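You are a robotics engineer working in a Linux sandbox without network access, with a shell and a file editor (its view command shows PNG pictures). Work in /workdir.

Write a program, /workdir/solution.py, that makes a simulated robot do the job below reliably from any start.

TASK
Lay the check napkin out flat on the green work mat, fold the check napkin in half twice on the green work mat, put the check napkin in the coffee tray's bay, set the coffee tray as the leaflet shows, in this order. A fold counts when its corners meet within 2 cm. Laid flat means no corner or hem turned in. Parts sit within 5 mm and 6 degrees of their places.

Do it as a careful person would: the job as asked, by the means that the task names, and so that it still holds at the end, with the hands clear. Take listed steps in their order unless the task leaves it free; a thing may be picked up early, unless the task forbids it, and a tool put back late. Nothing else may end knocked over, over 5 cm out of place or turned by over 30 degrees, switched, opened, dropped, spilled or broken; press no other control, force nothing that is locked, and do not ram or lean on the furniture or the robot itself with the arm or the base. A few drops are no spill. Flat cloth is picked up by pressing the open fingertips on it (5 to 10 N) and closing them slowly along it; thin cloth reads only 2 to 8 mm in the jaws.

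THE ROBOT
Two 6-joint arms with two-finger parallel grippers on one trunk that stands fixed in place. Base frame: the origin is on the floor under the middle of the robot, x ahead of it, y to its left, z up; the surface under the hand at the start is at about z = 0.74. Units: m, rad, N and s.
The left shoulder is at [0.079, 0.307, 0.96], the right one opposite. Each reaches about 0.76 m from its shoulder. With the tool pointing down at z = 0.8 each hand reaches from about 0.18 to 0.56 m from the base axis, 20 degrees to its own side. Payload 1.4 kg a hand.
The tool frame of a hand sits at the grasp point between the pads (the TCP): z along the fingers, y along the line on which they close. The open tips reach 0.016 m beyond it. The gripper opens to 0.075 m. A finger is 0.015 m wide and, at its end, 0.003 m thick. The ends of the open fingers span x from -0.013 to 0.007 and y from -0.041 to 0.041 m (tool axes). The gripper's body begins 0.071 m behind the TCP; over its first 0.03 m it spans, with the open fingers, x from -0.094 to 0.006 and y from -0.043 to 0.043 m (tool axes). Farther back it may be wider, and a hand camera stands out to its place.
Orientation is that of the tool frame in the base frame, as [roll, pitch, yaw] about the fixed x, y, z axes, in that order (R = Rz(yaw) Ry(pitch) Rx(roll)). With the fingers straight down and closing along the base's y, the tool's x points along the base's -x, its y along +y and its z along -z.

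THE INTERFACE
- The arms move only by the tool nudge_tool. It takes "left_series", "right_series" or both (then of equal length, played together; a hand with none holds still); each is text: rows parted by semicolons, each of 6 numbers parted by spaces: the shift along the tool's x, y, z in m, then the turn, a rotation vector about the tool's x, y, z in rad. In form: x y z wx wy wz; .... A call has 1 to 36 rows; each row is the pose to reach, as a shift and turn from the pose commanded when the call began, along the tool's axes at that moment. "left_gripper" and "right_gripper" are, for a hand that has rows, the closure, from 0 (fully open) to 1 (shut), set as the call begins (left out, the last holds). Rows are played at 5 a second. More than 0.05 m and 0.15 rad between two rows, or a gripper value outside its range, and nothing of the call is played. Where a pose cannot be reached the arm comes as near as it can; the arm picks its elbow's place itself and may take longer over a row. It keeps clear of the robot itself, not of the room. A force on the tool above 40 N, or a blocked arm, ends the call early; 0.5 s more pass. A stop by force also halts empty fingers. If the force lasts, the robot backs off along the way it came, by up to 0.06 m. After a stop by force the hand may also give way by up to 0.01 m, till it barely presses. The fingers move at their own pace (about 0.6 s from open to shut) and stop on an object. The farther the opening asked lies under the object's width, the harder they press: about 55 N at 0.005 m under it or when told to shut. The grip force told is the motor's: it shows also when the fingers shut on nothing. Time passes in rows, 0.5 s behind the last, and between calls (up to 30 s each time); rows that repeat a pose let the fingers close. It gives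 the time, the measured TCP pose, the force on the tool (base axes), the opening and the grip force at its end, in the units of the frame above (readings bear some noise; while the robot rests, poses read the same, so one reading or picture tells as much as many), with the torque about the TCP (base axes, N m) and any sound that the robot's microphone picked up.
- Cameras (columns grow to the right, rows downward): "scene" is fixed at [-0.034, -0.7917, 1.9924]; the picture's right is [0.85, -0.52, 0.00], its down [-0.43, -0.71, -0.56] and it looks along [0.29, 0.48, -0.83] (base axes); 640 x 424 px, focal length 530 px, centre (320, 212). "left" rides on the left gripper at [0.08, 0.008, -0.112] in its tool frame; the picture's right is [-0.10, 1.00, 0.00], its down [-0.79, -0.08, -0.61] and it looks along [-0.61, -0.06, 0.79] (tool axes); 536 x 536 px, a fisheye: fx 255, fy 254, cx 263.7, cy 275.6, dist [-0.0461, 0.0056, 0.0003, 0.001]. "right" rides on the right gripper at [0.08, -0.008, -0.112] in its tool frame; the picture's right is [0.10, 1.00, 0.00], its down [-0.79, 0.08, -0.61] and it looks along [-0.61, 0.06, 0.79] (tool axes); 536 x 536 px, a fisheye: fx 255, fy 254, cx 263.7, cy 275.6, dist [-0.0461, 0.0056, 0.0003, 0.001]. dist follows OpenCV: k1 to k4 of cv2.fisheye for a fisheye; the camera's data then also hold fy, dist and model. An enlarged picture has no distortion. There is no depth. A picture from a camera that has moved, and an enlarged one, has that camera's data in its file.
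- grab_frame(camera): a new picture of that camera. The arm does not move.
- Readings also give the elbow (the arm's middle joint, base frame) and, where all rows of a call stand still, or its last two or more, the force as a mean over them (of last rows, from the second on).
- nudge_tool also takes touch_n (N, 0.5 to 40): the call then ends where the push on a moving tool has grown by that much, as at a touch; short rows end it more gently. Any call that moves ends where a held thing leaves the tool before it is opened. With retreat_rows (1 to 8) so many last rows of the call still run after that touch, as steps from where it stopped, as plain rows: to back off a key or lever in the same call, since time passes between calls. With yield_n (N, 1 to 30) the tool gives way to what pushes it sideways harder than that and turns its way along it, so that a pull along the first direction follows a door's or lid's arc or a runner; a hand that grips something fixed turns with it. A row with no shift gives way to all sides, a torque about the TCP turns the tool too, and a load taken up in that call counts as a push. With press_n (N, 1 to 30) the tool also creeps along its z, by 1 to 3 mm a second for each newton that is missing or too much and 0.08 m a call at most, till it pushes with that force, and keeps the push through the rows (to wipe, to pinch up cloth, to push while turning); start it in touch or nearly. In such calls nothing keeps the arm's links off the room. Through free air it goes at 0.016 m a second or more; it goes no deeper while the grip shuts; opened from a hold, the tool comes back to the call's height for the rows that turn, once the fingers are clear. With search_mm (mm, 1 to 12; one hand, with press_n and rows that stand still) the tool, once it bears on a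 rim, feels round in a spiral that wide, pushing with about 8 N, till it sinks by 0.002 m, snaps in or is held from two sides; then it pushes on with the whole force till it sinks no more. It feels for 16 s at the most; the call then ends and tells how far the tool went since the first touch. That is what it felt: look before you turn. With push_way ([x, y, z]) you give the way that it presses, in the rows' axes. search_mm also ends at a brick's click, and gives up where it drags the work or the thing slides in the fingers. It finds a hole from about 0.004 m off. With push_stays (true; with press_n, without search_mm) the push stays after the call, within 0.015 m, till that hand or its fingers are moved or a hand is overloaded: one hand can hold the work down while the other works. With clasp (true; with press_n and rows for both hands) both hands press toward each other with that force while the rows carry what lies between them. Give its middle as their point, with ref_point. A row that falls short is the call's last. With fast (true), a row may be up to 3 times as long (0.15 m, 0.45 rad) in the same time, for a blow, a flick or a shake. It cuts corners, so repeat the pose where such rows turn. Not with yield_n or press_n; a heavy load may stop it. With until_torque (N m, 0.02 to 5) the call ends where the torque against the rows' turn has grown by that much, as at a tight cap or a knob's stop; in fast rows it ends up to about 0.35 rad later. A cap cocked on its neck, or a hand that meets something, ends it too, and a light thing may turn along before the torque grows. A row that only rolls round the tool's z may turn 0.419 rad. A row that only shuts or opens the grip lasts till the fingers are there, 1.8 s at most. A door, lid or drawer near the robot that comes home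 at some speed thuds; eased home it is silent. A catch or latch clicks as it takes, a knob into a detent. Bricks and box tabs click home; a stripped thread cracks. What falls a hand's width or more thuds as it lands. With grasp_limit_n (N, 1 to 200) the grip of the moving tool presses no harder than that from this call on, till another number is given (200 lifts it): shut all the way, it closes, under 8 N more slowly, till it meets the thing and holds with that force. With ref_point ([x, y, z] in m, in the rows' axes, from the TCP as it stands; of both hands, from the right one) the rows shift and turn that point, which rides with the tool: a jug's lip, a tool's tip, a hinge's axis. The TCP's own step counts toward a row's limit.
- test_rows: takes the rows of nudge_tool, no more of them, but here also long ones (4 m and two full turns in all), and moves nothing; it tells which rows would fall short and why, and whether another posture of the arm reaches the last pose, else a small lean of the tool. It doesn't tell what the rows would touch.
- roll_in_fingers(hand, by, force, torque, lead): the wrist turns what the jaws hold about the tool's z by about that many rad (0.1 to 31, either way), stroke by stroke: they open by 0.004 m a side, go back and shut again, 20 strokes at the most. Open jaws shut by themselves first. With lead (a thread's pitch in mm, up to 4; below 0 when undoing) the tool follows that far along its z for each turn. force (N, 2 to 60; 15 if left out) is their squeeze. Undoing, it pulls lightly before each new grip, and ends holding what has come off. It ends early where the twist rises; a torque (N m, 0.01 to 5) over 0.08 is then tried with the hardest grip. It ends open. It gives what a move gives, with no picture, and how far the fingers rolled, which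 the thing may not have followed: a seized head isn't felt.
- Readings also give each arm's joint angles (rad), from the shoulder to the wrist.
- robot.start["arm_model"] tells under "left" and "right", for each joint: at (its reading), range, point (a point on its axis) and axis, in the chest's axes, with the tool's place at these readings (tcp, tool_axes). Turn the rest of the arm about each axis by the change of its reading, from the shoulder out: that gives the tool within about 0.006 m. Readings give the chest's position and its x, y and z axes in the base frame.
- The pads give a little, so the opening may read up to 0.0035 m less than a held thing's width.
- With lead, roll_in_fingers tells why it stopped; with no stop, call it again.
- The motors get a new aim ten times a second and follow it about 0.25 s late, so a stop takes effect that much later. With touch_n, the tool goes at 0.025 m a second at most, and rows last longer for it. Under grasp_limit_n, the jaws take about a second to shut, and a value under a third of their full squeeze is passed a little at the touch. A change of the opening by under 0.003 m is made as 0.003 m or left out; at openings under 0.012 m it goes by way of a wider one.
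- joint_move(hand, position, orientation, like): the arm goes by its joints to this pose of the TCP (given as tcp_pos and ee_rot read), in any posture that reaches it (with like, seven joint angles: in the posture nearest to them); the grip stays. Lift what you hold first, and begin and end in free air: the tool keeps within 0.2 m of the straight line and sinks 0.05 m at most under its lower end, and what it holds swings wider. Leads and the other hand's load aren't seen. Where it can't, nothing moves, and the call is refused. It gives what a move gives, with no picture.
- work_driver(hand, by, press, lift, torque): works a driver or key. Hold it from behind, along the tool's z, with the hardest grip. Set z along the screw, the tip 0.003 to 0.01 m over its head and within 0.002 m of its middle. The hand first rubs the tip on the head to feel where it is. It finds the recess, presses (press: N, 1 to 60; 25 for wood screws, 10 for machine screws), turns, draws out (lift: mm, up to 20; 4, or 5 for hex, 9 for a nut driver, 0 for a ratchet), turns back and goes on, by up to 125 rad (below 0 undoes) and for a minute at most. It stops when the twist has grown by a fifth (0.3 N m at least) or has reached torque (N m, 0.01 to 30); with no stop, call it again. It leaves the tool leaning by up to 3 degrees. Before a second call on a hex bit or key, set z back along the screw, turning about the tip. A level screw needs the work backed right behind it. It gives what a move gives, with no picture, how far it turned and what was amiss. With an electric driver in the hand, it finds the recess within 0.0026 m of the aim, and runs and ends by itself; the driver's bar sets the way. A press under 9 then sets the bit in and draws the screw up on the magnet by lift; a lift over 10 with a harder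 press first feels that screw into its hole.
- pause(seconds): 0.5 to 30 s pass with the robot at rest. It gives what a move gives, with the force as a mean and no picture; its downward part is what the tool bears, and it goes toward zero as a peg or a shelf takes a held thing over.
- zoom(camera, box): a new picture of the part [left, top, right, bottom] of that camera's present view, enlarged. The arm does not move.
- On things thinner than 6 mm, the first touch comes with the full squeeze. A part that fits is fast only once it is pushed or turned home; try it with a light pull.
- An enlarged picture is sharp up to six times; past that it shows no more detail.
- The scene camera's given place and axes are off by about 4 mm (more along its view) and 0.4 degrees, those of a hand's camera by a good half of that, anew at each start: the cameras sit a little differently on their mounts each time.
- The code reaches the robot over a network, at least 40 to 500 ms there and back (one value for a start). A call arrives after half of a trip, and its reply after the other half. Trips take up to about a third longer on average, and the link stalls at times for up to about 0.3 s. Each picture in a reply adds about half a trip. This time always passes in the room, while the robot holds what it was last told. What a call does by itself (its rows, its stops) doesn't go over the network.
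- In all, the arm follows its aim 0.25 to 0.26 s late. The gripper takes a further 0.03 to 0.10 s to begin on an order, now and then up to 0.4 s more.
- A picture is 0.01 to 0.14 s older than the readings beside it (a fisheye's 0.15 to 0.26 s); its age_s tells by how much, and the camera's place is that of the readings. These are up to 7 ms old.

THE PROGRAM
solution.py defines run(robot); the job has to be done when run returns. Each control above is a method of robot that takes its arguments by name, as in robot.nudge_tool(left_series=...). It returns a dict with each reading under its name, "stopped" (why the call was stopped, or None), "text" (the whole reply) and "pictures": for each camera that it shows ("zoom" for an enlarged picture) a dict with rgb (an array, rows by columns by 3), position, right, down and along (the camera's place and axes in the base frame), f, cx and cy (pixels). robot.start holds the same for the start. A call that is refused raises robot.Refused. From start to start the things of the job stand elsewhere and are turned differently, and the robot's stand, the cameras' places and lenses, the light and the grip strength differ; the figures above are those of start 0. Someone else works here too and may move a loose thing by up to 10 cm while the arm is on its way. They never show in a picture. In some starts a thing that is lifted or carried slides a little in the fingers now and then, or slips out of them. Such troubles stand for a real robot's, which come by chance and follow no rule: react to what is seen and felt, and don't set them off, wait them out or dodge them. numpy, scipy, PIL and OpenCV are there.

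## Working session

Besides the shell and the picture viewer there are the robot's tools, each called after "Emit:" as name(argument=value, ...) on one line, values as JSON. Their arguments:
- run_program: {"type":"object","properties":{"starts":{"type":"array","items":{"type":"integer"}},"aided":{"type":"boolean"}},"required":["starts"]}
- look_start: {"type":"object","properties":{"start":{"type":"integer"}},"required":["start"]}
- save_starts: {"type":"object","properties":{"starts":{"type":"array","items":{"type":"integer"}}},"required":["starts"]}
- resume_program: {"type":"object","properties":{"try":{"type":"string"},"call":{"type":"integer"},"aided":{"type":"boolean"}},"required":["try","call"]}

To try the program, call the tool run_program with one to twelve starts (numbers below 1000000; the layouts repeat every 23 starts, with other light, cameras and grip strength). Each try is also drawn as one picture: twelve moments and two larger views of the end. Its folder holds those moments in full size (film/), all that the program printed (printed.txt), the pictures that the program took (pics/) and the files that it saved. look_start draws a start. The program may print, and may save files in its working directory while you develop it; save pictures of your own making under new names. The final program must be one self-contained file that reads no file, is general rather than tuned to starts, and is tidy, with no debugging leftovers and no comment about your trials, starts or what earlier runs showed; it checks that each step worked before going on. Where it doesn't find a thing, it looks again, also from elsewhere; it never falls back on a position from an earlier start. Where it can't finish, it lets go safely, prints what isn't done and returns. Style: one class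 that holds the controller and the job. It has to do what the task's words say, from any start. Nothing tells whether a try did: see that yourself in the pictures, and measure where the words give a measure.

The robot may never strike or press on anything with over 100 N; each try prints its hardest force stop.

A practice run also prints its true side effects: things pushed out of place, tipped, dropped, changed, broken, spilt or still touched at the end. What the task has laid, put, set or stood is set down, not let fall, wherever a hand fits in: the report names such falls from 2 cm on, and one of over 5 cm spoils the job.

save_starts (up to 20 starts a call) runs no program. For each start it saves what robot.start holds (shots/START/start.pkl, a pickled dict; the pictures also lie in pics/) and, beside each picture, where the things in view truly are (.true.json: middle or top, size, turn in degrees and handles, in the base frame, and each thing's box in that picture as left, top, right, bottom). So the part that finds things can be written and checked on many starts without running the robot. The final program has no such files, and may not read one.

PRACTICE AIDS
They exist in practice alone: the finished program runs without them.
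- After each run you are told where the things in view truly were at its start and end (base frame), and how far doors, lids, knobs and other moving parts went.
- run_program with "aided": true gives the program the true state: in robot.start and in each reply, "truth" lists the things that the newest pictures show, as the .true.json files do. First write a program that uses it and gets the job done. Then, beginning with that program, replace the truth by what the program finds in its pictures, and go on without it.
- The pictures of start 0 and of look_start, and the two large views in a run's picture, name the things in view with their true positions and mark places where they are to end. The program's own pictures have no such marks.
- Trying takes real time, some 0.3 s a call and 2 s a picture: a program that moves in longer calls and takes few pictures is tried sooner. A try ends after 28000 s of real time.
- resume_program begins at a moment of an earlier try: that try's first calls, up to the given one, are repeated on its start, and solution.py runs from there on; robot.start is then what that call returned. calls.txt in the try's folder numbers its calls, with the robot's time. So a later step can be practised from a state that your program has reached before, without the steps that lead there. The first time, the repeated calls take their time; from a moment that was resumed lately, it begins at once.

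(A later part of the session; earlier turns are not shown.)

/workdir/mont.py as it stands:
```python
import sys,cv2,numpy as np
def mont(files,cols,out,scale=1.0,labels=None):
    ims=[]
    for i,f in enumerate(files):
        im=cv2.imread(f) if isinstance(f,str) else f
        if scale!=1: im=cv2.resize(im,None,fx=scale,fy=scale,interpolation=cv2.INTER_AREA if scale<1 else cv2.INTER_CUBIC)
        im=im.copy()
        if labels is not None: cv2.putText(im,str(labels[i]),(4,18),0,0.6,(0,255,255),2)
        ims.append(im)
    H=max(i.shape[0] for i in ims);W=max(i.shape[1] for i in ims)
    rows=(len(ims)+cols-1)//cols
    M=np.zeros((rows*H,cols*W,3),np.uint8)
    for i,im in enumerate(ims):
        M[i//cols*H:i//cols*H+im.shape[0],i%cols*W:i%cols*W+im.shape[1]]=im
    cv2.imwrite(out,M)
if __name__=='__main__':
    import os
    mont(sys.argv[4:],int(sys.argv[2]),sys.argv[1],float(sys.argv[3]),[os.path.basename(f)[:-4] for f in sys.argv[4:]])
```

```bash
cd /workdir; ls -R runs/003_start3; cat runs/003_start3/calls.txt; python3 mont.py v/a.png 2 1 runs/003_start3/pics/*zoom*.png
```

```text
runs/003_start3:
calls.txt
film
film.png
pics
printed.txt
solution.py

runs/003_start3/film:
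00_0s.png
01_0s.png
02_0s.png
03_0s.png
04_0s.png
05_0s.png
06_2s.png
07_2s.png
08_2s.png
09_2s.png
10_2s.png
11_2s.png

runs/003_start3/pics:
000_left.json
000_left.png
000_right.json
000_right.png
000_scene.json
000_scene.png
001_zoom.json
001_zoom.png
002_zoom.json
002_zoom.png
003_zoom.json
003_zoom.png
1 0.2 s zoom
2 0.6 s zoom
3 1.0 s zoom
4 2.1 s nudge_tool
```

View /workdir/v/a.png

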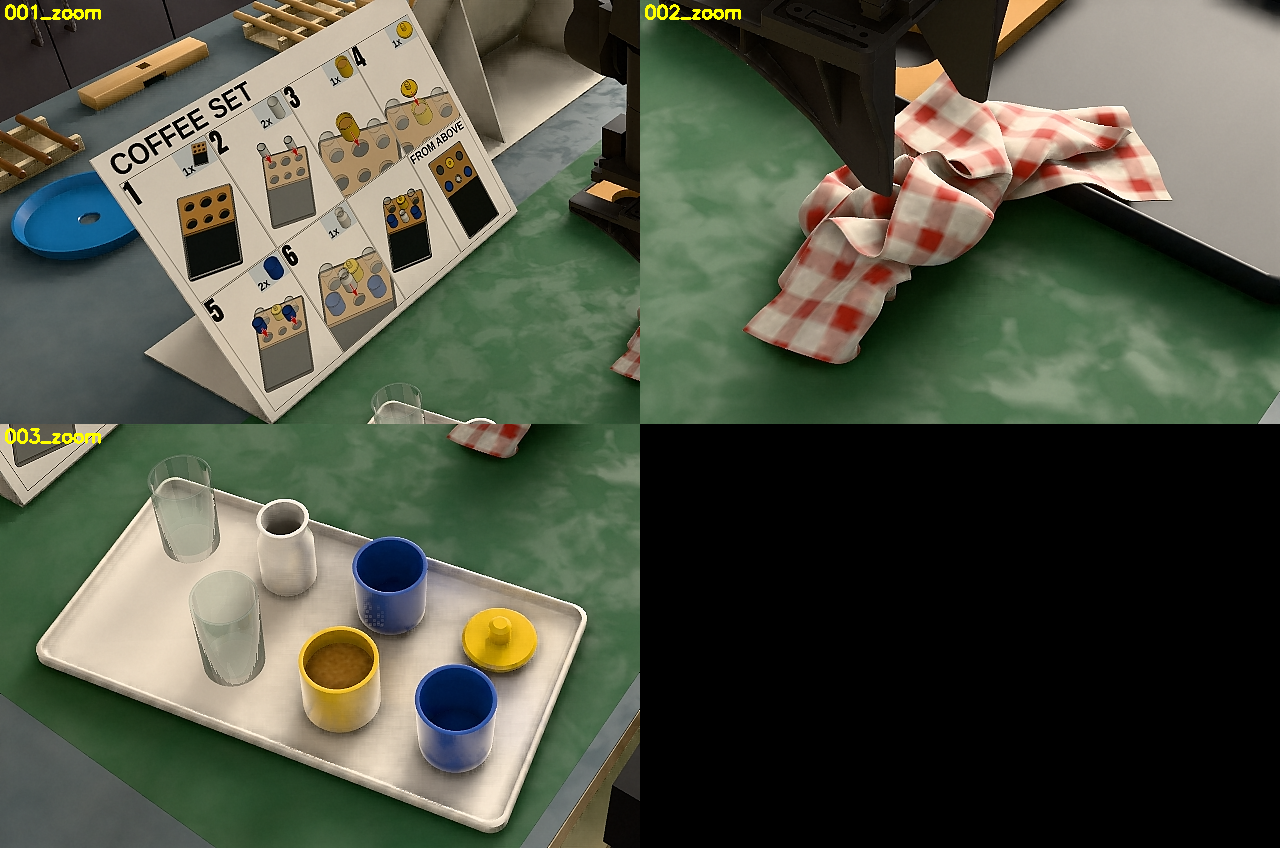

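```bash
cd /workdir; cat > solution.py <<'E'
import numpy as np, cv2
def run(robot):
    for b in [[95,60,215,150],[175,30,305,120],[130,130,250,210],[215,90,315,170],[360,55,480,145]]:
        r=robot.zoom(camera='scene',box=b)
E
```

```text
(no output)
```

Emit:
run_program(starts=[6])

```text
start 6: the program ran to its end; ended at 1 s after 5 calls; force stops 0; side effects: none; picture: runs/004_start6/film.png
truly, at the start (base frame, m): check napkin middle [0.481, -0.065, 0.763], its own corners [[0.52, 0.063, 0.743], [0.489, -0.054, 0.74], [0.372, -0.16, 0.741], [0.527, -0.074, 0.751]], 20% lying open; green work mat top [0.52, -0.05, 0.74], turned 0.0 degrees; coffee tray's bay top [0.478, -0.372, 0.746], turned -104.0 degrees; coffee tray middle [0.57, -0.395, 0.75], turned -104.0 degrees; blue coffee beaker middle [0.364, 0.262, 0.771], turned -82.0 degrees; blue coffee beaker middle [0.459, 0.189, 0.771], turned -82.0 degrees; cream pourer middle [0.543, 0.2, 0.778], turned -82.0 degrees; small tumbler middle [0.532, 0.285, 0.782], turned -82.0 degrees; small tumbler middle [0.628, 0.212, 0.782], turned -82.0 degrees; yellow sugar pot middle [0.448, 0.273, 0.77], turned -82.0 degrees; sugar pot lid middle [0.375, 0.178, 0.759], turned -82.0 degrees; crockery tray middle [0.496, 0.237, 0.746], turned -82.0 degrees
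truly, at the end (base frame, m): check napkin middle [0.481, -0.065, 0.763], its own corners [[0.52, 0.063, 0.743], [0.489, -0.054, 0.74], [0.372, -0.16, 0.741], [0.527, -0.074, 0.751]], 20% lying open; green work mat top [0.52, -0.05, 0.74], turned 0.0 degrees; coffee tray's bay top [0.478, -0.372, 0.746], turned -104.0 degrees; coffee tray middle [0.57, -0.395, 0.75], turned -104.0 degrees; blue coffee beaker middle [0.364, 0.262, 0.771], turned -82.0 degrees; blue coffee beaker middle [0.459, 0.189, 0.771], turned -82.0 degrees; cream pourer middle [0.543, 0.2, 0.778], turned -82.0 degrees; small tumbler middle [0.532, 0.285, 0.782], turned -82.0 degrees; small tumbler middle [0.628, 0.212, 0.782], turned -82.0 degrees; yellow sugar pot middle [0.448, 0.273, 0.77], turned -82.0 degrees; sugar pot lid middle [0.375, 0.178, 0.759], turned -82.0 degrees; crockery tray middle [0.496, 0.237, 0.746], turned -82.0 degrees
```

```bash
cd /workdir; python3 mont.py v/a.png 3 1 runs/004_start6/pics/*zoom*.png
```

```text
(no output)
```

View /workdir/v/a.png

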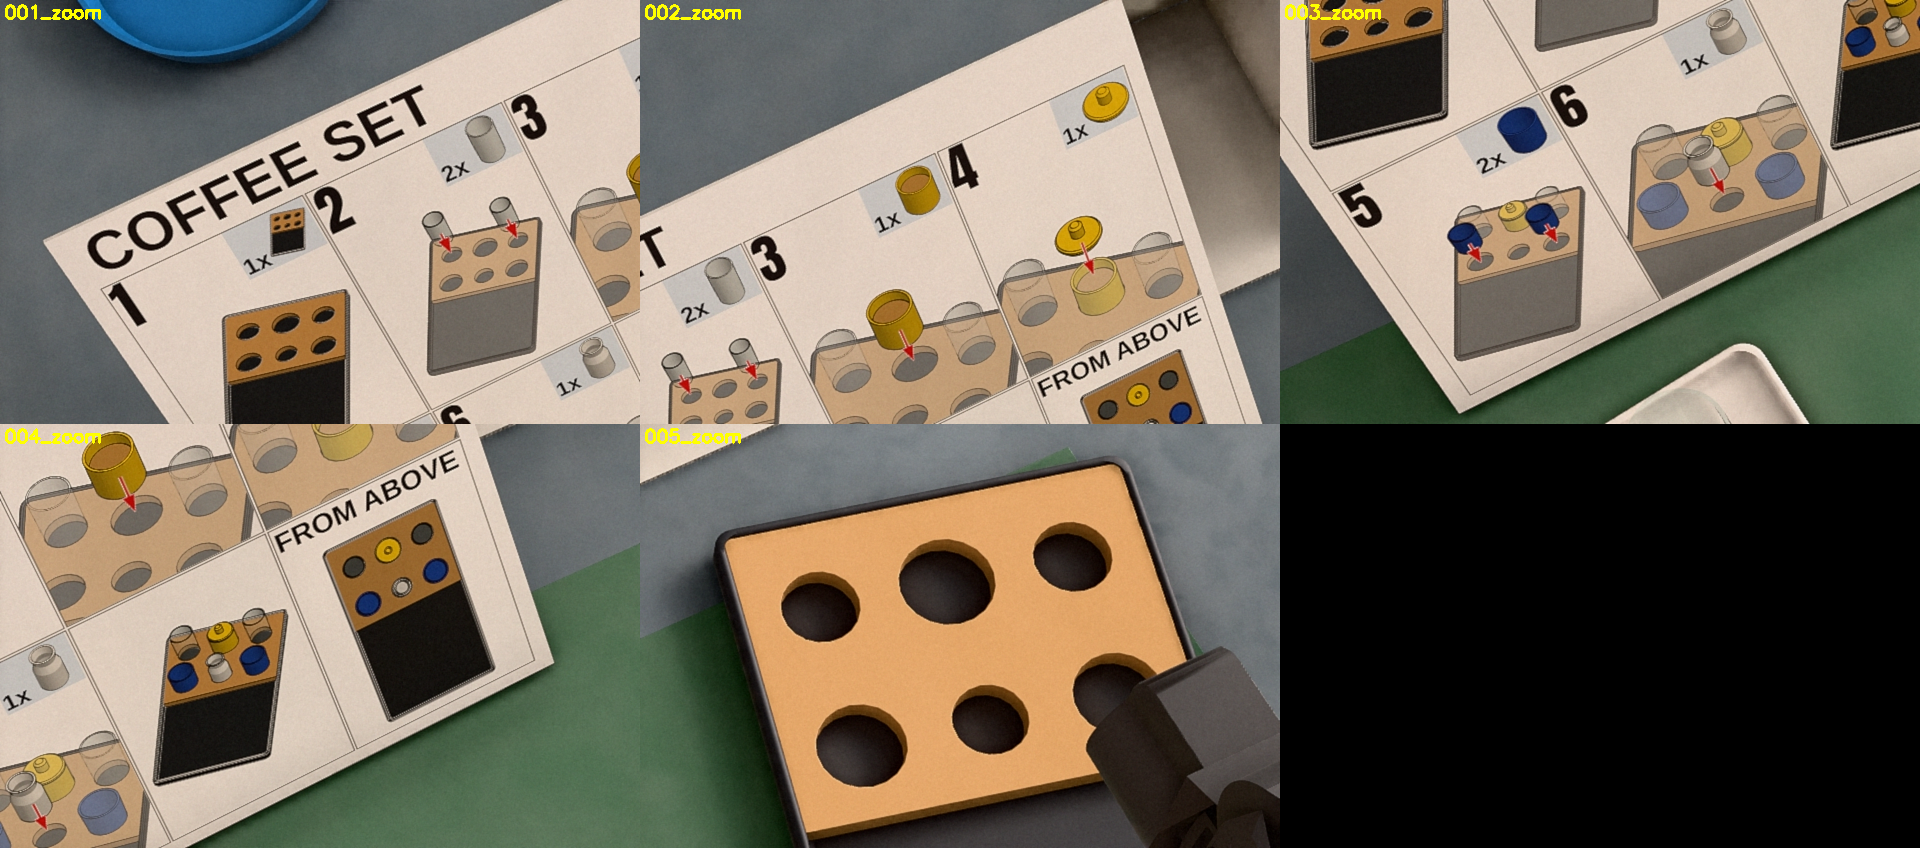

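```bash
cd /workdir; python3 -c "import mujoco; print(mujoco.__version__)"; cat > kin.py <<'E'
import numpy as np, pickle, json
from scipy.spatial.transform import Rotation as Rot
def rv(v): return Rot.from_rotvec(v).as_matrix()
def down(yaw=0,pitch=0): return rv([0,0,yaw])@rv([0,-pitch,0])@np.diag([-1.,1,-1])
class Arm:
    def __init__(s,m,chest):
        k=[0,1,3,4,5,6]
        s.at=np.array(m['at'])[k]; s.rng=np.array(m['range'])[k]; s.pt=np.array(m['point'])[k]+chest; s.ax=np.array(m['axis'])[k]
        s.ax/=np.linalg.norm(s.ax,axis=1)[:,None]
        s.p=np.array(m['tcp'])+chest; s.R=np.array(m['tool_axes']).T
    def fk(s,q):
        R=np.eye(3);t=np.zeros(3);P=[];A=[]
        for a,p,d in zip(s.ax,s.pt,q-s.at):
            P.append(R@p+t);A.append(R@a)
            Q=rv(a*d); t=t+R@(p-Q@p); R=R@Q
        return R@s.p+t,R@s.R,np.array(P),np.array(A)
    def ik(s,p,R,q=None):
        q=s.at.copy() if q is None else q.copy()
        for i in range(60):
            x,Q,P,A=s.fk(q)
            e=np.r_[p-x,0.2*Rot.from_matrix(R@Q.T).as_rotvec()]
            if np.linalg.norm(e)<2e-4: break
            J=np.r_[np.cross(A,x-P).T,0.2*A.T]
            d=np.linalg.solve(J.T@J+1e-4*np.eye(6),J.T@e); d*=min(1,0.4/np.abs(d).max())
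            q=np.clip(q+d,s.rng[:,0],s.rng[:,1])
        return q,np.linalg.norm(e)
if __name__=='__main__':
    s=pickle.load(open('shots/0/start.pkl','rb'))
    L=Arm(s['arm_model']['left'],np.array([0,0,.96]))
    for z in (0.756,0.80,0.95,1.05,1.15,1.25):
      out=[]
      for pitch in (0,15,30,45,60,90):
        ok=[r for r in np.arange(0.1,0.8,0.02) if L.ik(np.array([0.06+r,0.3,z]),down(0,np.radians(pitch)))[1]<1e-3]
        out.append((pitch,round(float(min(ok)),2),round(float(max(ok)),2)) if ok else (pitch,None))
      print(z,out)
    for r in (.3,.4,.45,.5): print(r,L.ik(np.array([0.06+r,0.3,.78]),down(0,0)))
    for i in range(23):
        T={t['name']:t for t in json.load(open(f'shots/{i}/pics/000_scene.true.json'))['things']}
        t=T['coffee tray'];c=np.array(t['centre'][:2]);a=np.radians(t['yaw']+90);u=np.array([np.cos(a),np.sin(a)]);v=np.array([-u[1],u[0]])
        H=[c+0.165*u+k*0.075*v for k in(-1,0,1)]
        k=T['crockery tray'];c2=np.array(k['centre'][:2]);a2=np.radians(k['yaw']+90);u2=np.array([np.cos(a2),np.sin(a2)]);v2=np.array([-u2[1],u2[0]])
        n=np.array(T['check napkin']['own_corners'][1][:2]); mat=n+[0.031,0.004]
        gap=lambda x:(c2-0.095*v2+u2*(x-(c2-0.095*v2)[0])/u2[0])[1]-(c+0.125*v+u*(x-(c+0.125*v)[0])/u[0])[1]
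        tum=max(np.hypot(t['centre'][0]-.06,t['centre'][1]-.3) for t in json.load(open(f'shots/{i}/pics/000_scene.true.json'))['things'] if 'tumbler' in t['name'])
        print(i,'mat',mat.round(2),'holes r',[round(float(min(np.hypot(*(h-[.06,-.3])),np.hypot(*(h-[.06,.3])))),2) for h in H],'gap %.2f %.2f'%(gap(mat[0]-.2),gap(mat[0]+.1)),'tumbler %.2f'%tum,'tray-mat',(c-mat).round(2),'crock-mat',(c2-mat).round(2))
E
python3 kin.py
```

```text
3.10.0
0.756 [(0, 0.1, 0.48), (15, 0.12, 0.54), (30, 0.2, 0.6), (45, 0.26, 0.66), (60, 0.32, 0.72), (90, 0.58, 0.74)]
0.8 [(0, 0.1, 0.48), (15, 0.1, 0.54), (30, 0.16, 0.6), (45, 0.24, 0.66), (60, 0.3, 0.72), (90, 0.56, 0.76)]
0.95 [(0, 0.1, 0.4), (15, 0.1, 0.5), (30, 0.1, 0.56), (45, 0.1, 0.64), (60, 0.16, 0.7), (90, 0.34, 0.76)]
1.05 [(0, None), (15, 0.12, 0.4), (30, 0.1, 0.5), (45, 0.1, 0.58), (60, 0.1, 0.66), (90, 0.22, 0.76)]
1.15 [(0, None), (15, None), (30, 0.22, 0.36), (45, 0.12, 0.48), (60, 0.1, 0.58), (90, 0.12, 0.72)]
1.25 [(0, None), (15, None), (30, None), (45, None), (60, 0.14, 0.46), (90, 0.1, 0.64)]
0.3 (array([1.17071943e-04, 5.35489626e-01, 1.99744896e+00, 6.08709733e-01,
       1.57089143e+00, 4.85561376e-05]), np.float64(4.148565858261903e-06))
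0.4 (array([1.14495630e-04, 8.52016640e-01, 1.42562472e+00, 8.63950516e-01,
       1.57089303e+00, 4.71402133e-05]), np.float64(2.1388114621643177e-05))
0.45 (array([1.12370452e-04, 1.06491525e+00, 1.01729054e+00, 1.05941733e+00,
       1.57089335e+00, 4.57329056e-05]), np.float64(1.0561078760276237e-05))
0.5 (array([1.11344162e-04, 1.36639060e+00, 4.20058268e-01, 1.34117318e+00,
       1.57089370e+00, 4.47131947e-05]), np.float64(0.010059714287185259))
0 mat [ 0.52 -0.05] holes r [0.69, 0.67, 0.65] gap 0.47 0.37 tumbler 0.53 tray-mat [ 0.05 -0.3 ] crock-mat [-0.05  0.32]
1 mat [0.52 0.05] holes r [0.62, 0.62, 0.63] gap 0.44 0.46 tumbler 0.55 tray-mat [-0.   -0.36] crock-mat [-0.03  0.32]
2 mat [ 0.52 -0.05] holes r [0.66, 0.64, 0.64] gap 0.37 0.37 tumbler 0.57 tray-mat [ 0.02 -0.28] crock-mat [-0.02  0.31]
3 mat [0.47 0.05] holes r [0.54, 0.56, 0.59] gap 0.27 0.35 tumbler 0.50 tray-mat [-0.03 -0.2 ] crock-mat [-0.05  0.34]
4 mat [0.52 0.05] holes r [0.66, 0.67, 0.68] gap 0.41 0.41 tumbler 0.57 tray-mat [ 0.04 -0.26] crock-mat [-0.02  0.37]
5 mat [0.47 0.15] holes r [0.65, 0.65, 0.67] gap 0.43 0.36 tumbler 0.50 tray-mat [ 0.05 -0.27] crock-mat [-0.06  0.33]
6 mat [ 0.52 -0.05] holes r [0.68, 0.68, 0.69] gap 0.32 0.44 tumbler 0.57 tray-mat [ 0.05 -0.34] crock-mat [-0.02  0.29]
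7 mat [0.47 0.15] holes r [0.69, 0.71, 0.71] gap 0.27 0.25 tumbler 0.51 tray-mat [ 0.09 -0.2 ] crock-mat [-0.03  0.27]
8 mat [0.52 0.1 ] holes r [0.73, 0.73, 0.75] gap 0.35 0.37 tumbler 0.54 tray-mat [ 0.1  -0.29] crock-mat [-0.06  0.29]
9 mat [0.52 0.05] holes r [0.62, 0.64, 0.67] gap 0.32 0.36 tumbler 0.54 tray-mat [ 0.02 -0.25] crock-mat [-0.04  0.33]
10 mat [0.57 0.1 ] holes r [0.66, 0.66, 0.66] gap 0.49 0.44 tumbler 0.60 tray-mat [-0.02 -0.37] crock-mat [-0.03  0.32]
11 mat [0.52 0.15] holes r [0.65, 0.65, 0.66] gap 0.51 0.51 tumbler 0.55 tray-mat [ 0.02 -0.37] crock-mat [-0.06  0.36]
12 mat [0.42 0.05] holes r [0.52, 0.53, 0.55] gap 0.36 0.36 tumbler 0.46 tray-mat [-0.   -0.25] crock-mat [-0.03  0.33]
13 mat [0.52 0.1 ] holes r [0.72, 0.71, 0.71] gap 0.39 0.38 tumbler 0.55 tray-mat [ 0.07 -0.28] crock-mat [-0.05  0.3 ]
14 mat [0.57 0.05] holes r [0.72, 0.71, 0.72] gap 0.46 0.43 tumbler 0.58 tray-mat [ 0.04 -0.3 ] crock-mat [-0.06  0.36]
15 mat [0.52 0.05] holes r [0.73, 0.75, 0.76] gap 0.33 0.34 tumbler 0.54 tray-mat [ 0.11 -0.21] crock-mat [-0.05  0.35]
16 mat [0.52 0.1 ] holes r [0.66, 0.68, 0.7] gap 0.38 0.35 tumbler 0.55 tray-mat [ 0.03 -0.24] crock-mat [-0.03  0.35]
17 mat [0.52 0.  ] holes r [0.72, 0.72, 0.74] gap 0.26 0.28 tumbler 0.52 tray-mat [ 0.09 -0.21] crock-mat [-0.07  0.28]
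18 mat [0.57 0.  ] holes r [0.68, 0.68, 0.68] gap 0.44 0.45 tumbler 0.58 tray-mat [ 0.   -0.32] crock-mat [-0.06  0.35]
19 mat [0.52 0.05] holes r [0.66, 0.65, 0.65] gap 0.47 0.47 tumbler 0.54 tray-mat [ 0.02 -0.36] crock-mat [-0.05  0.32]
20 mat [0.52 0.  ] holes r [0.65, 0.64, 0.64] gap 0.41 0.41 tumbler 0.53 tray-mat [ 0.02 -0.32] crock-mat [-0.06  0.3 ]
21 mat [0.52 0.1 ] holes r [0.62, 0.64, 0.67] gap 0.33 0.35 tumbler 0.56 tray-mat [-0.01 -0.2 ] crock-mat [-0.04  0.37]
22 mat [0.52 0.05] holes r [0.63, 0.64, 0.65] gap 0.40 0.47 tumbler 0.56 tray-mat [ 0.01 -0.34] crock-mat [-0.04  0.34]
```

```bash
cd /workdir; cat > core0.py <<'E'
import numpy as np, cv2, json, time
from scipy.spatial.transform import Rotation as Rot
np.set_printoptions(precision=4,suppress=True,linewidth=150)
def rv(v): return Rot.from_rotvec(v).as_matrix()
def lg(R): return Rot.from_matrix(R).as_rotvec()
def down(yaw=0,pitch=0): return rv([0,0,np.radians(yaw)])@rv([0,-np.radians(pitch),0])@np.diag([-1.,1,-1])
class B:
    def __init__(s,robot):
        s.r=robot; s.last=robot.start; s.cmd={h:s.pose(h) for h in('left','right')}; s.truth=robot.start.get('truth')
        s.log=open('log.txt','w')
    def pr(s,*a): print(*a,file=s.log,flush=True)
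    def pose(s,h): return np.array(s.last[h+'_tcp_pos']),Rot.from_euler('xyz',s.last[h+'_ee_rot']).as_matrix()
    def go(s,step=0.04,turn=0.13,hold=0,grip=None,tag='',**kw):
        paths={h:kw.pop(h) for h in('left','right') if h in kw}
        paths={h:(p if isinstance(p,list) else [p]) for h,p in paths.items()}
        rows={h:[] for h in paths}; cur=dict(s.cmd)
        for k in range(len(next(iter(paths.values())))):
            n=1
            for h in paths:
                p,R=paths[h][k]; n=max(n,int(np.ceil(max(np.linalg.norm(p-cur[h][0])/step,np.linalg.norm(lg(cur[h][1].T@R))/turn))))
            for h in paths:
                p,R=paths[h][k];p0,R0=cur[h]
                rows[h]+=[(p0+(np.array(p)-p0)*i/n,R0@rv(lg(R0.T@R)*i/n)) for i in range(1,n+1)]; cur[h]=(np.array(p,float),R)
        for h in rows: rows[h]+=[rows[h][-1]]*hold
        N=len(next(iter(rows.values())))
        for a in range(0,N,36):
            args=dict(kw)
            for h in rows:
                p0,R0=s.cmd[h]
                args[h+'_series']=';'.join(' '.join('%.5f'%x for x in np.r_[R0.T@(p-p0),lg(R0.T@R)]) for p,R in rows[h][a:a+36])
                if grip is not None and h in grip: args[h+'_gripper']=grip[h]
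                s.cmd[h]=rows[h][a:a+36][-1]
            s.last=s.r.nudge_tool(**args)
            if s.last['stopped']: break
        for h in rows:
            p,R=s.pose(h)
            s.pr(tag,'t',s.last['clock'],h,'pos',p,'err mm',((p-s.cmd[h][0])*1000).round(1),'deg',np.degrees(lg(R@s.cmd[h][1].T)).round(1),'F',s.last[h+'_contact_force'],'w',s.last[h+'_grip_width'],s.last[h+'_grip_force'],s.last['stopped'])
        if s.last['stopped'] or 'press_n' in kw: s.pr(s.last['text'].split('clock')[0], [k for k in s.last if not k.startswith(('left_','right_'))])
        return s.last
    def shot(s,cam='scene'):
        r=s.r.grab_frame(camera=cam); s.truth=r.get('truth'); return r['pictures'][cam]
    def thing(s,n):
        t=s.truth['things'] if isinstance(s.truth,dict) else s.truth
        return [x for x in t if x['name']==n][0]
E
cat > e.py <<'E'
def run(robot):
    b=B(robot); t0=time.time()
    b.pr(b.truth)
    n=b.thing('check napkin'); C=np.array(n['own_corners']); m=np.array(n['centre'])
    tg={}
    for h,c in (('left',C[0]),('right',C[2])):
        d=m[:2]-c[:2]; d/=np.linalg.norm(d)
        tg[h]=np.r_[c[:2]+0.015*d,0]
    R={'left':down(0,10),'right':down(-20,0)}
    b.go(**{h:(tg[h]+[0,0,0.85],R[h]) for h in tg},grip={'left':0.4,'right':0.4},tag='above')
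    b.shot('left');b.shot('right');b.shot()
    b.go(**{h:(tg[h]+[0,0,0.78],R[h]) for h in tg},tag='near')
    for h in tg:
        b.go(**{h:(tg[h]+[0,0,0.74],R[h])},step=0.005,touch_n=4,tag='touch')
        b.shot(h)
        b.cmd[h]=b.pose(h)
        b.go(**{h:b.cmd[h]},hold=3,press_n=6,tag='press')
        b.go(**{h:b.cmd[h]},hold=6,press_n=6,grip={h:1},grasp_limit_n=30,tag='close')
        b.shot(h)
        b.go(**{h:(b.cmd[h][0]+[0,0,0.04],R[h])},tag='lift')
        b.shot(h)
    b.shot(); b.pr(b.thing('check napkin'))
    b.go(left=(np.array([0.42,m[1]+0.15,1.0]),down(-20,20)),right=(np.array([0.42,m[1]-0.15,1.0]),down(20,20)),tag='up')
    b.shot(); b.pr(b.thing('check napkin'))
    for w in (0.17,0.19,0.205):
        b.go(left=(np.array([0.42,m[1]+w,1.0]),down(-20,20)),right=(np.array([0.42,m[1]-w,1.0]),down(20,20)),tag='spread')
        b.shot(); b.pr(b.thing('check napkin'))
    b.shot('left');b.shot('right')
    print(time.time()-t0)
E
cat core0.py e.py > solution.py
```

```text
(no output)
```

Emit:
run_program(starts=[19], aided=true)

```text
start 19: the program ran to its end; ended at 35 s after 30 calls; force stops 0; side effects: ct napkin is still touched; picture: runs/005_start19/film.png
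truly, at the start (base frame, m): check napkin middle [0.481, 0.035, 0.763], its own corners [[0.52, 0.163, 0.743], [0.489, 0.046, 0.74], [0.372, -0.06, 0.741], [0.527, 0.026, 0.751]], 20% lying open; coffee tray's bay top [0.449, -0.318, 0.746], turned -87.0 degrees; coffee tray middle [0.544, -0.313, 0.75], turned -87.0 degrees; blue coffee beaker middle [0.341, 0.409, 0.771], turned -86.0 degrees; blue coffee beaker middle [0.431, 0.329, 0.771], turned -86.0 degrees; cream pourer middle [0.516, 0.335, 0.778], turned -86.0 degrees; small tumbler middle [0.511, 0.42, 0.782], turned -86.0 degrees; small tumbler middle [0.601, 0.34, 0.782], turned -86.0 degrees; yellow sugar pot middle [0.426, 0.414, 0.77], turned -86.0 degrees; sugar pot lid middle [0.347, 0.324, 0.759], turned -86.0 degrees; crockery tray middle [0.471, 0.375, 0.746], turned -86.0 degrees
truly, at the end (base frame, m): check napkin middle [0.426, 0.029, 0.883], its own corners [[0.428, 0.238, 0.958], [0.421, 0.01, 0.752], [0.415, -0.168, 0.962], [0.408, 0.034, 0.741]], 18% lying open; green work mat top [0.52, 0.05, 0.74], turned 0.0 degrees; coffee tray's bay top [0.449, -0.318, 0.746], turned -87.0 degrees; coffee tray middle [0.544, -0.313, 0.75], turned -87.0 degrees; blue coffee beaker middle [0.341, 0.409, 0.771], turned -86.0 degrees; blue coffee beaker middle [0.431, 0.329, 0.771], turned -86.0 degrees; cream pourer middle [0.516, 0.335, 0.778], turned -86.0 degrees; small tumbler middle [0.511, 0.42, 0.782], turned -86.0 degrees; small tumbler middle [0.601, 0.34, 0.782], turned -86.0 degrees; yellow sugar pot middle [0.426, 0.414, 0.77], turned -86.0 degrees; sugar pot lid middle [0.347, 0.324, 0.759], turned -86.0 degrees; crockery tray middle [0.471, 0.375, 0.746], turned -86.0 degrees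; coffee tray leaflet middle [0.817, 0.218, 0.873], turned -87.0 degrees
193.62535762786865
```

```bash
cd /workdir; d=$(ls -d runs/*|tail -1); ls $d $d/pics | tr '\n' ' '; tail -n +2 $d/log.txt | cut -c1-400
```

```text
runs/005_start19: calls.txt film film.png log.txt pics printed.txt solution.py  runs/005_start19/pics: 000_left.json 000_left.png 000_right.json 000_right.png 000_scene.json 000_scene.png 002_left.json 002_left.png 003_right.json 003_right.png 004_scene.json 004_scene.png 007_left.json 007_left.png 011_left.json 011_left.png 014_left.json 014_left.png 016_right.json 016_right.png 020_right.json 020_right.png 023_right.json 023_right.png 024_scene.json 024_scene.png 026_scene.json 026_scene.png 028_scene.json 028_scene.png 030_scene.json 030_scene.png 032_scene.json 032_scene.png 033_left.json 033_left.png 034_right.json 034_right.png above t 3.2 left pos [0.5154 0.1495 0.8535] err mm [-0.2  0.8  3.5] deg [-0.6 -0.6 -0.2] F [-4.2, 1.5, -0.7] w 0.045 0.0 None
above t 3.2 right pos [ 0.3811 -0.0545  0.8526] err mm [-2.2 -4.4  2.6] deg [-0.1  0.6  0.2] F [-2.2, -2.0, 0.7] w 0.045 0.0 None
near t 5.8 left pos [0.518  0.1482 0.7883] err mm [ 2.4 -0.5  8.3] deg [-0.6 -0.7 -0.2] F [-0.2, 0.7, 0.5] w 0.045 0.1 None
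near t 5.8 right pos [ 0.3873 -0.0495  0.7866] err mm [4.  0.6 6.6] deg [ 0.5 -0.4  0.2] F [0.1, -0.8, 0.3] w 0.045 0.1 None
touch t 8.6 left pos [0.519  0.1481 0.7577] err mm [ 3.4 -0.6 17.7] deg [-0.7 -0.8 -0.1] F [-1.0, 0.3, 1.1] w 0.045 0.0 stopped in row 9 (left hand): the force on the tool changed by as much as was asked; the commanded pose now lies on the row's line, as far along as the tool got
 ['stopped', 'text', 'clock', "left joints allow a turn about the tool's z of", 'chest position', 'chest axes', 'stopped in row 9 (left hand)', 'truth', 'pictures']
press t 10.6 left pos [0.5189 0.1482 0.7567] err mm [-0.1  0.1 -1. ] deg [ 0.1  0.2 -0. ] F [-4.2, 1.6, 3.0] w 0.045 0.3 None
 ['stopped', 'text', 'clock', "left joints allow a turn about the tool's z of", 'chest position', 'chest axes', 'truth', 'pictures']
close t 14.4 left pos [0.5225 0.1489 0.7565] err mm [ 3.5  0.8 -1.2] deg [ 0.3 -0.1 -0.1] F [-4.8, 1.6, 6.5] w 0.0016 31.3 None
 ['stopped', 'text', 'clock', "left joints allow a turn about the tool's z of", 'chest position', 'chest axes', 'truth', 'pictures']
lift t 16.1 left pos [0.5196 0.1486 0.7714] err mm [  0.6   0.5 -26.3] deg [ 0.3  0.8 -0.4] F [-3.5, 0.4, 0.1] w 0.0016 31.1 None
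touch t 19.2 right pos [ 0.3907 -0.0474  0.7593] err mm [ 7.4  2.7 19.3] deg [ 0.9 -1.   0.1] F [0.9, 0.2, 1.7] w 0.045 0.0 stopped in row 9 (right hand): the force on the tool changed by as much as was asked; the commanded pose now lies on the row's line, as far along as the tool got
 ['stopped', 'text', 'clock', "right joints allow a turn about the tool's z of", 'chest position', 'chest axes', 'stopped in row 9 (right hand)', 'truth', 'pictures']
press t 21.2 right pos [ 0.391  -0.0473  0.7588] err mm [ 0.3  0.1 -0.5] deg [ 0.1 -0.   0. ] F [-1.4, 0.1, 3.8] w 0.045 0.7 None
 ['stopped', 'text', 'clock', "right joints allow a turn about the tool's z of", 'chest position', 'chest axes', 'truth', 'pictures']
close t 25.1 right pos [ 0.3922 -0.0467  0.758 ] err mm [ 1.5  0.7 -1.3] deg [ 0.2 -0.2  0.1] F [-1.2, -1.2, 6.9] w 0.0018 30.3 None
 ['stopped', 'text', 'clock', "right joints allow a turn about the tool's z of", 'chest position', 'chest axes', 'truth', 'pictures']
lift t 26.8 right pos [ 0.3858 -0.0511  0.7704] err mm [ -4.9  -3.7 -28.9] deg [-0.5  1.5  0.1] F [-0.7, 1.0, -0.3] w 0.0018 30.2 None
{'name': 'check napkin', 'centre': [0.474, 0.03, 0.761], 'corners': [[0.47, 0.156, 0.751], [0.373, -0.044, 0.752], [0.412, -0.11, 0.749], [0.521, 0.149, 0.755]], 'top_z': 0.803, 'own_corners': [[0.521, 0.149, 0.755], [0.489, 0.045, 0.74], [0.373, -0.044, 0.752], [0.524, 0.018, 0.754]], 'lies_open': 0.21}
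up t 29.6 left pos [0.4268 0.1846 0.9728] err mm [  6.8  -0.4 -27.2] deg [0.3 0.9 0.2] F [-0.1, -0.1, -0.6] w 0.0016 31.1 None
up t 29.6 right pos [ 0.4192 -0.1138  0.9744] err mm [ -0.8   1.2 -25.6] deg [-0.4  1.  -0.6] F [-1.0, 0.0, -1.5] w 0.0018 30.2 None
{'name': 'check napkin', 'centre': [0.434, 0.033, 0.851], 'corners': [[0.428, 0.183, 0.957], [0.407, 0.195, 0.953], [0.413, -0.112, 0.957], [0.447, -0.123, 0.934]], 'top_z': 0.98, 'own_corners': [[0.428, 0.183, 0.957], [0.377, 0.02, 0.741], [0.413, -0.112, 0.957], [0.409, 0.011, 0.741]], 'lies_open': 0.18}
spread t 31.1 left pos [0.4265 0.2041 0.9739] err mm [  6.5  -0.9 -26.1] deg [0.4 0.9 0. ] F [1.4, -0.4, -0.5] w 0.0016 31.7 None
spread t 31.1 right pos [ 0.4217 -0.1337  0.9793] err mm [  1.7   1.3 -20.7] deg [-0.3  0.5 -0.4] F [2.1, 1.4, 1.6] w 0.0018 30.0 None
{'name': 'check napkin', 'centre': [0.427, 0.031, 0.861], 'corners': [[0.428, 0.202, 0.958], [0.407, 0.213, 0.952], [0.416, -0.133, 0.961], [0.45, -0.137, 0.935]], 'top_z': 0.985, 'own_corners': [[0.428, 0.202, 0.958], [0.41, 0.006, 0.741], [0.416, -0.133, 0.961], [0.399, 0.021, 0.741]], 'lies_open': 0.2}
spread t 32.6 left pos [0.4269 0.224  0.9736] err mm [  6.9  -1.  -26.4] deg [0.3 1.1 0.1] F [0.9, -0.7, 0.2] w 0.0016 31.6 None
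spread t 32.6 right pos [ 0.4206 -0.1537  0.9795] err mm [  0.6   1.3 -20.5] deg [-0.3  0.6 -0.4] F [1.4, 1.1, -0.1] w 0.0018 30.4 None
{'name': 'check napkin', 'centre': [0.427, 0.03, 0.871], 'corners': [[0.428, 0.222, 0.958], [0.406, 0.23, 0.95], [0.414, -0.153, 0.961], [0.446, -0.155, 0.944]], 'top_z': 0.984, 'own_corners': [[0.428, 0.222, 0.958], [0.411, 0.007, 0.744], [0.414, -0.153, 0.961], [0.392, 0.029, 0.741]], 'lies_open': 0.21}
spread t 34.0 left pos [0.427  0.2392 0.9739] err mm [  7.   -0.8 -26.1] deg [ 0.3  0.9 -0.1] F [3.6, -0.1, 0.3] w 0.0016 31.3 None
spread t 34.0 right pos [ 0.4207 -0.1681  0.9789] err mm [  0.7   1.9 -21.1] deg [-0.2  0.8 -0.4] F [1.5, 1.1, 1.0] w 0.0018 30.3 None
{'name': 'check napkin', 'centre': [0.426, 0.03, 0.883], 'corners': [[0.428, 0.238, 0.959], [0.406, 0.244, 0.95], [0.415, -0.168, 0.962], [0.446, -0.166, 0.943]], 'top_z': 0.985, 'own_corners': [[0.428, 0.238, 0.959], [0.419, 0.01, 0.752], [0.415, -0.168, 0.962], [0.406, 0.034, 0.741]], 'lies_open': 0.18}
```

```bash
cd /workdir; d=runs/005_start19/pics; python3 mont.py v/a.png 4 0.8 $d/002_left.png $d/007_left.png $d/011_left.png $d/014_left.png $d/003_right.png $d/020_right.png $d/033_left.png $d/032_scene.png
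```

```text
(no output)
```

View /workdir/v/a.png

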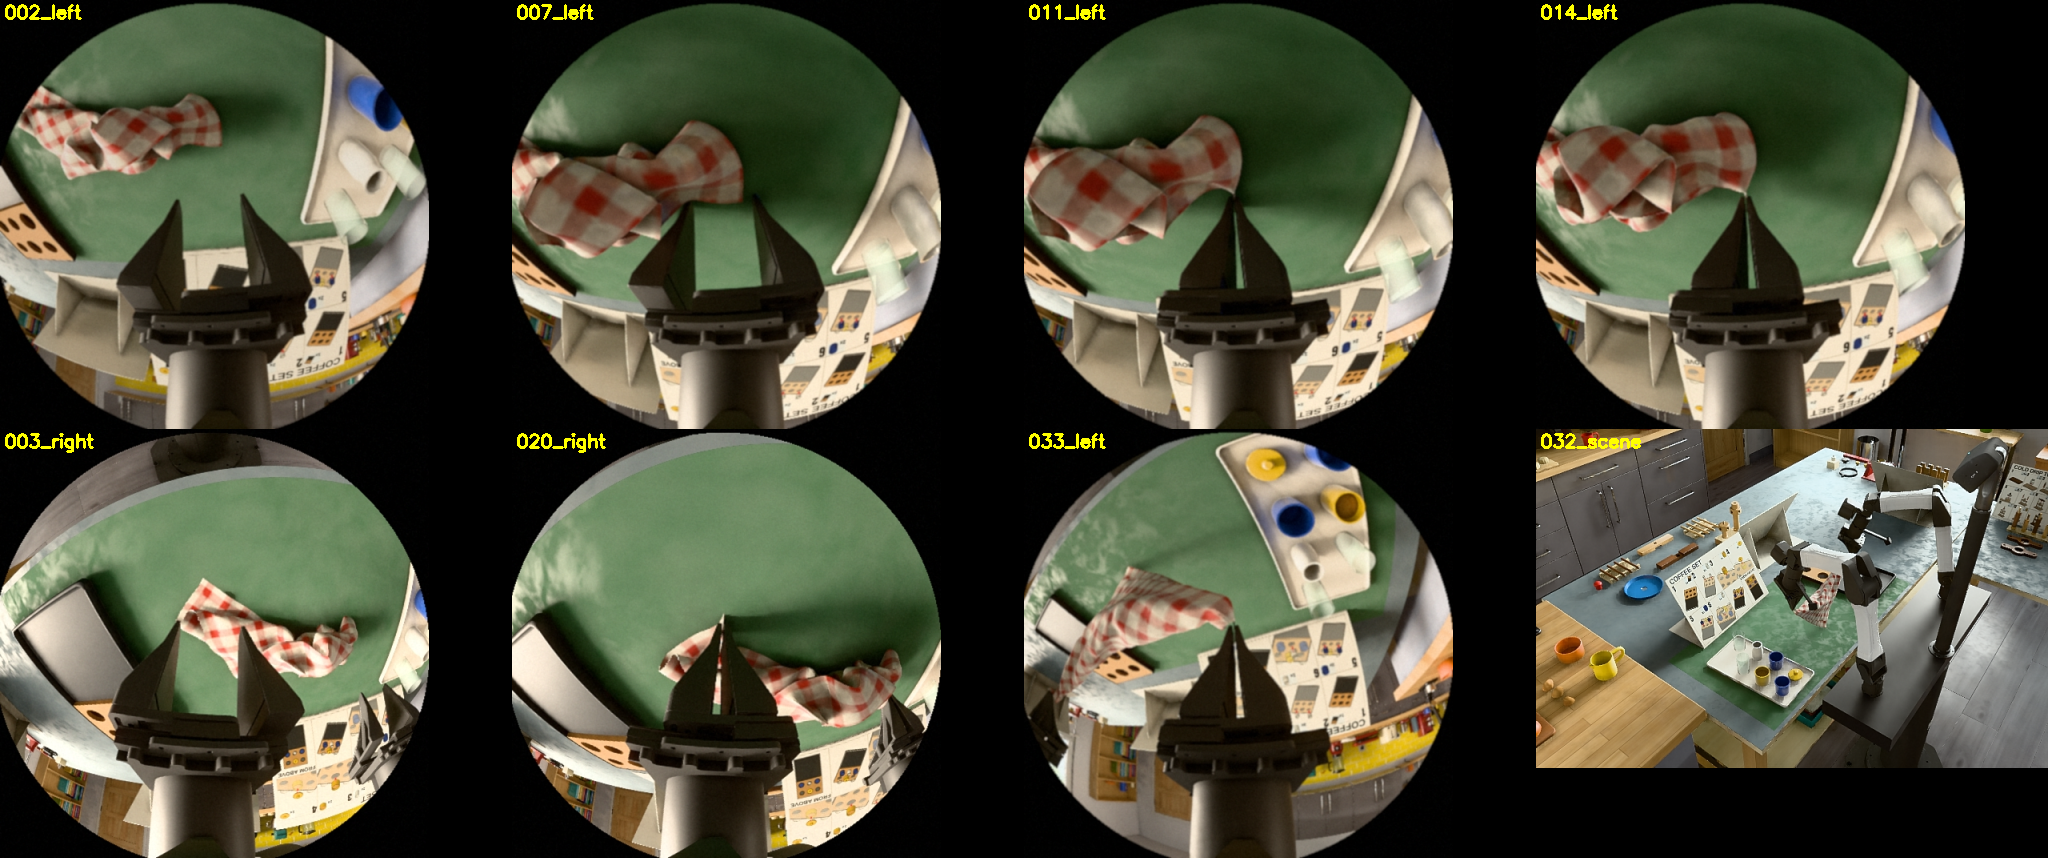

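```bash
cd /workdir; python3 - <<'E'
s=open('core0.py').read()
s=s.replace("s.log=open('log.txt','w')","s.log=open('log.txt','w'); s.rec=[]; s.t0=time.time()")
s=s.replace("            if s.last['stopped']: break\n","            s.rec.append(dict(tag=tag,cmd=dict(s.cmd),r={k:v for k,v in s.last.items() if k not in('pictures','text')})); pickle.dump(s.rec,open('rec.pkl','wb'))\n            if s.last['stopped']: break\n")
s=s.replace("json, time","json, time, pickle").replace("s.pr(tag,'t',s.last['clock']","s.pr(tag,'t',s.last['clock'],int(time.time()-s.t0)")
s+='''    def nap(s,tag=''):
        n=s.thing('check napkin'); s.pr('NAP',tag,n['own_corners'],n['lies_open'],n['top_z']); return np.array(n['own_corners'])
    def zoomat(s,p,half=0.25):
        c=s.r.start['pictures']['scene']; d=np.array(p)-c['position']; z=d@c['along']; u=c['cx']+c['f']*(d@c['right'])/z; v=c['cy']+c['f']*(d@c['down'])/z; h=c['f']*half/z
        r=s.r.zoom(camera='scene',box=[int(max(0,u-h*1.2)),int(max(0,v-h*.8)),int(min(640,u+h*1.2)),int(min(424,v+h*.8))]); s.truth=r.get('truth') or s.truth
    def pinch(s,tg,op=0.5,depth=0.02,look=False):
        s.go(**{h:(np.r_[p[:2],0.80],R) for h,(p,R) in tg.items()},grip={h:op for h in tg},tag='above')
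        s.go(**{h:(np.r_[p[:2],0.756-depth],R) for h,(p,R) in tg.items()},step=0.016,tag='down')
        if look:
            for h in tg: s.shot(h)
        s.go(**{h:s.cmd[h] for h in tg},grip={h:1 for h in tg},hold=3,grasp_limit_n=30,tag='close')
'''
open('core0.py','w').write(s)
E
cat > e.py <<'E'
A=np.array
def run(robot):
    b=B(robot)
    n=b.thing('check napkin'); C=A(n['own_corners']); m=A(n['centre']); y=m[1]
    def inn(c,to,d=0.015):
        v=(to-c)[:2]; return c[:2]+d*v/np.linalg.norm(v)
    PL=(A([0.25,0.42,0.98]),down(0,10)); PR=(A([0.25,-0.42,0.98]),down(0,10))
    if abs(y-0.035)<0.01:
        b.pinch({'left':(inn(C[0],m),down(0,10)),'right':(inn(C[2],m),down(-20,0))})
        b.go(left=(b.cmd['left'][0]+[0,0,0.1],b.cmd['left'][1]),right=(b.cmd['right'][0]+[0,0,0.1],b.cmd['right'][1]),tag='lift')
        two=lambda x,z,w,p:dict(left=(A([x,y+w,z]),down(-20,p)),right=(A([x,y-w,z]),down(20,p)))
        b.go(**two(0.55,1.02,0.195,35),tag='up'); b.shot(); b.nap()
        b.go(**two(0.55,0.97,0.195,35),tag='lower')
        b.go(**two(0.36,0.775,0.195,10),step=0.025,tag='lay'); b.shot(); b.nap()
        b.go(right=b.cmd['right'],left=b.cmd['left'],grip={'right':0.4,'left':0.4},hold=1,tag='open')
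        b.go(left=(A([0.33,y+0.25,0.93]),down(-30,0)),right=(A([0.33,y-0.25,0.93]),down(30,0)),tag='look'); b.shot('right'); b.zoomat([0.46,y,0.74]); b.shot(); C=b.nap()
        top=1 if C[1][2]>C[3][2] else 3
        b.pinch({'right':(inn(C[top],(C[0]+C[2])/2,0.04),down(20,20))},look=True)
        b.go(right=(b.cmd['right'][0]+[-0.04,0,0.12],down(20,20)),tag='lift'); b.shot('right'); b.shot(); b.nap('top %d'%top)
    elif abs(y+0.065)<0.01:
        b.go(right=PR)
        b.pinch({'left':(inn(C[0],m),down(0,10))})
        for k,(yaw,pitch) in enumerate([(-30,10),(30,10),(-80,10)]):
            b.go(left=[(b.cmd['left'][0]+[0,0,0.12],b.cmd['left'][1]),(A([0.45,y-0.03,1.2]),down(-40,50))],hold=2,tag='up'); b.shot(); b.nap('hang')
            b.go(left=[(A([0.45,y-0.05,1.15]),down(-40,45)),(A([0.33,y+0.17,0.79]),down(yaw,pitch))],step=0.035,tag='lay'); b.zoomat([0.42,y,0.74]); b.shot('left'); b.nap('laid')
    elif abs(y-0.135)<0.01:
        t=b.thing('coffee tray'); c=A(t['centre']); a=np.radians(t['yaw']+90); u=A([np.cos(a),np.sin(a),0]); v=A([-u[1],u[0],0])
        p=c-0.211*u; R=down(t['yaw']+90+90,0)
        b.go(left=PL,right=(np.r_[p[:2],0.88],R),grip={'right':0.4},tag='above'); b.shot('right')
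        b.go(right=(np.r_[p[:2],0.758],R),step=0.02,tag='down'); b.shot('right')
        b.go(right=b.cmd['right'],grip={'right':1},hold=2,tag='close'); 
        b.go(right=(b.cmd['right'][0]+[-0.04,-0.12,0.005],R),step=0.015,tag='drag'); b.shot(); b.pr(b.thing('coffee tray'))
        b.go(right=(b.cmd['right'][0]+[0,0,0],down(t['yaw']+180-20,0)),turn=0.06,tag='turn'); b.shot(); b.pr(b.thing('coffee tray'))
        b.go(right=b.cmd['right'],grip={'right':0.4},hold=1,tag='open')
        b.go(right=(b.cmd['right'][0]+[0,0,0.1],R),tag='up')
        b.go(right=b.cmd['right'],grip={'right':1},hold=3,tag='empty')
        b.go(right=b.cmd['right'],grip={'right':0},hold=1,tag='open')
        c=A(b.thing('coffee tray')['centre'])
        for dx,dy,z,yaw,pit in [(-.05,0,.9,0,15),(-.05,0.08,.88,30,15),(-.05,-.08,.88,-30,15),(0,0,.85,0,0),(0.1,0,.85,0,30),(-.15,0,.95,0,20),(0,0.05,.85,60,0),(0.03,0.0,.83,-50,10)]:
            b.go(right=(A([c[0]+dx,c[1]+dy,z]),down(yaw,pit)),tag='cal'); b.shot('right')
        b.pr(b.thing('coffee tray')); b.zoomat(c+0.1*u,0.14)
    else:
        b.pinch({'left':(inn(C[0],m),down(0,15)),'right':(inn(C[2],m),down(-20,0))})
        b.go(left=(b.cmd['left'][0]+[0,0,0.1],b.cmd['left'][1]),right=(b.cmd['right'][0]+[0,0,0.1],b.cmd['right'][1]),tag='lift')
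        two=lambda x,z,w,p:dict(left=(A([x,y+w,z]),down(-20,p)),right=(A([x,y-w,z]),down(20,p)))
        b.go(**two(0.45,1.02,0.195,25),tag='up'); b.shot(); b.nap()
        b.go(**two(0.45,0.775,0.195,10),step=0.02,tag='straight down'); b.zoomat([0.46,y,0.74]); b.nap()
        b.go(**two(0.55,0.775,0.195,20),step=0.02,tag='drag fwd'); b.zoomat([0.46,y,0.74]); b.nap()
        b.go(**two(0.42,0.775,0.195,10),step=0.02,tag='drag back'); b.zoomat([0.46,y,0.74]); b.nap()
        b.go(**two(0.45,1.02,0.195,25),tag='up'); b.shot(); b.nap()
        b.go(**two(0.45,0.79,0.195,10),step=0.14,turn=0.4,fast=True,hold=2,tag='fast down'); b.zoomat([0.46,y,0.74]); b.nap()
    print(time.time()-b.t0)
E
cat core0.py e.py > solution.py
```

```text
(no output)
```

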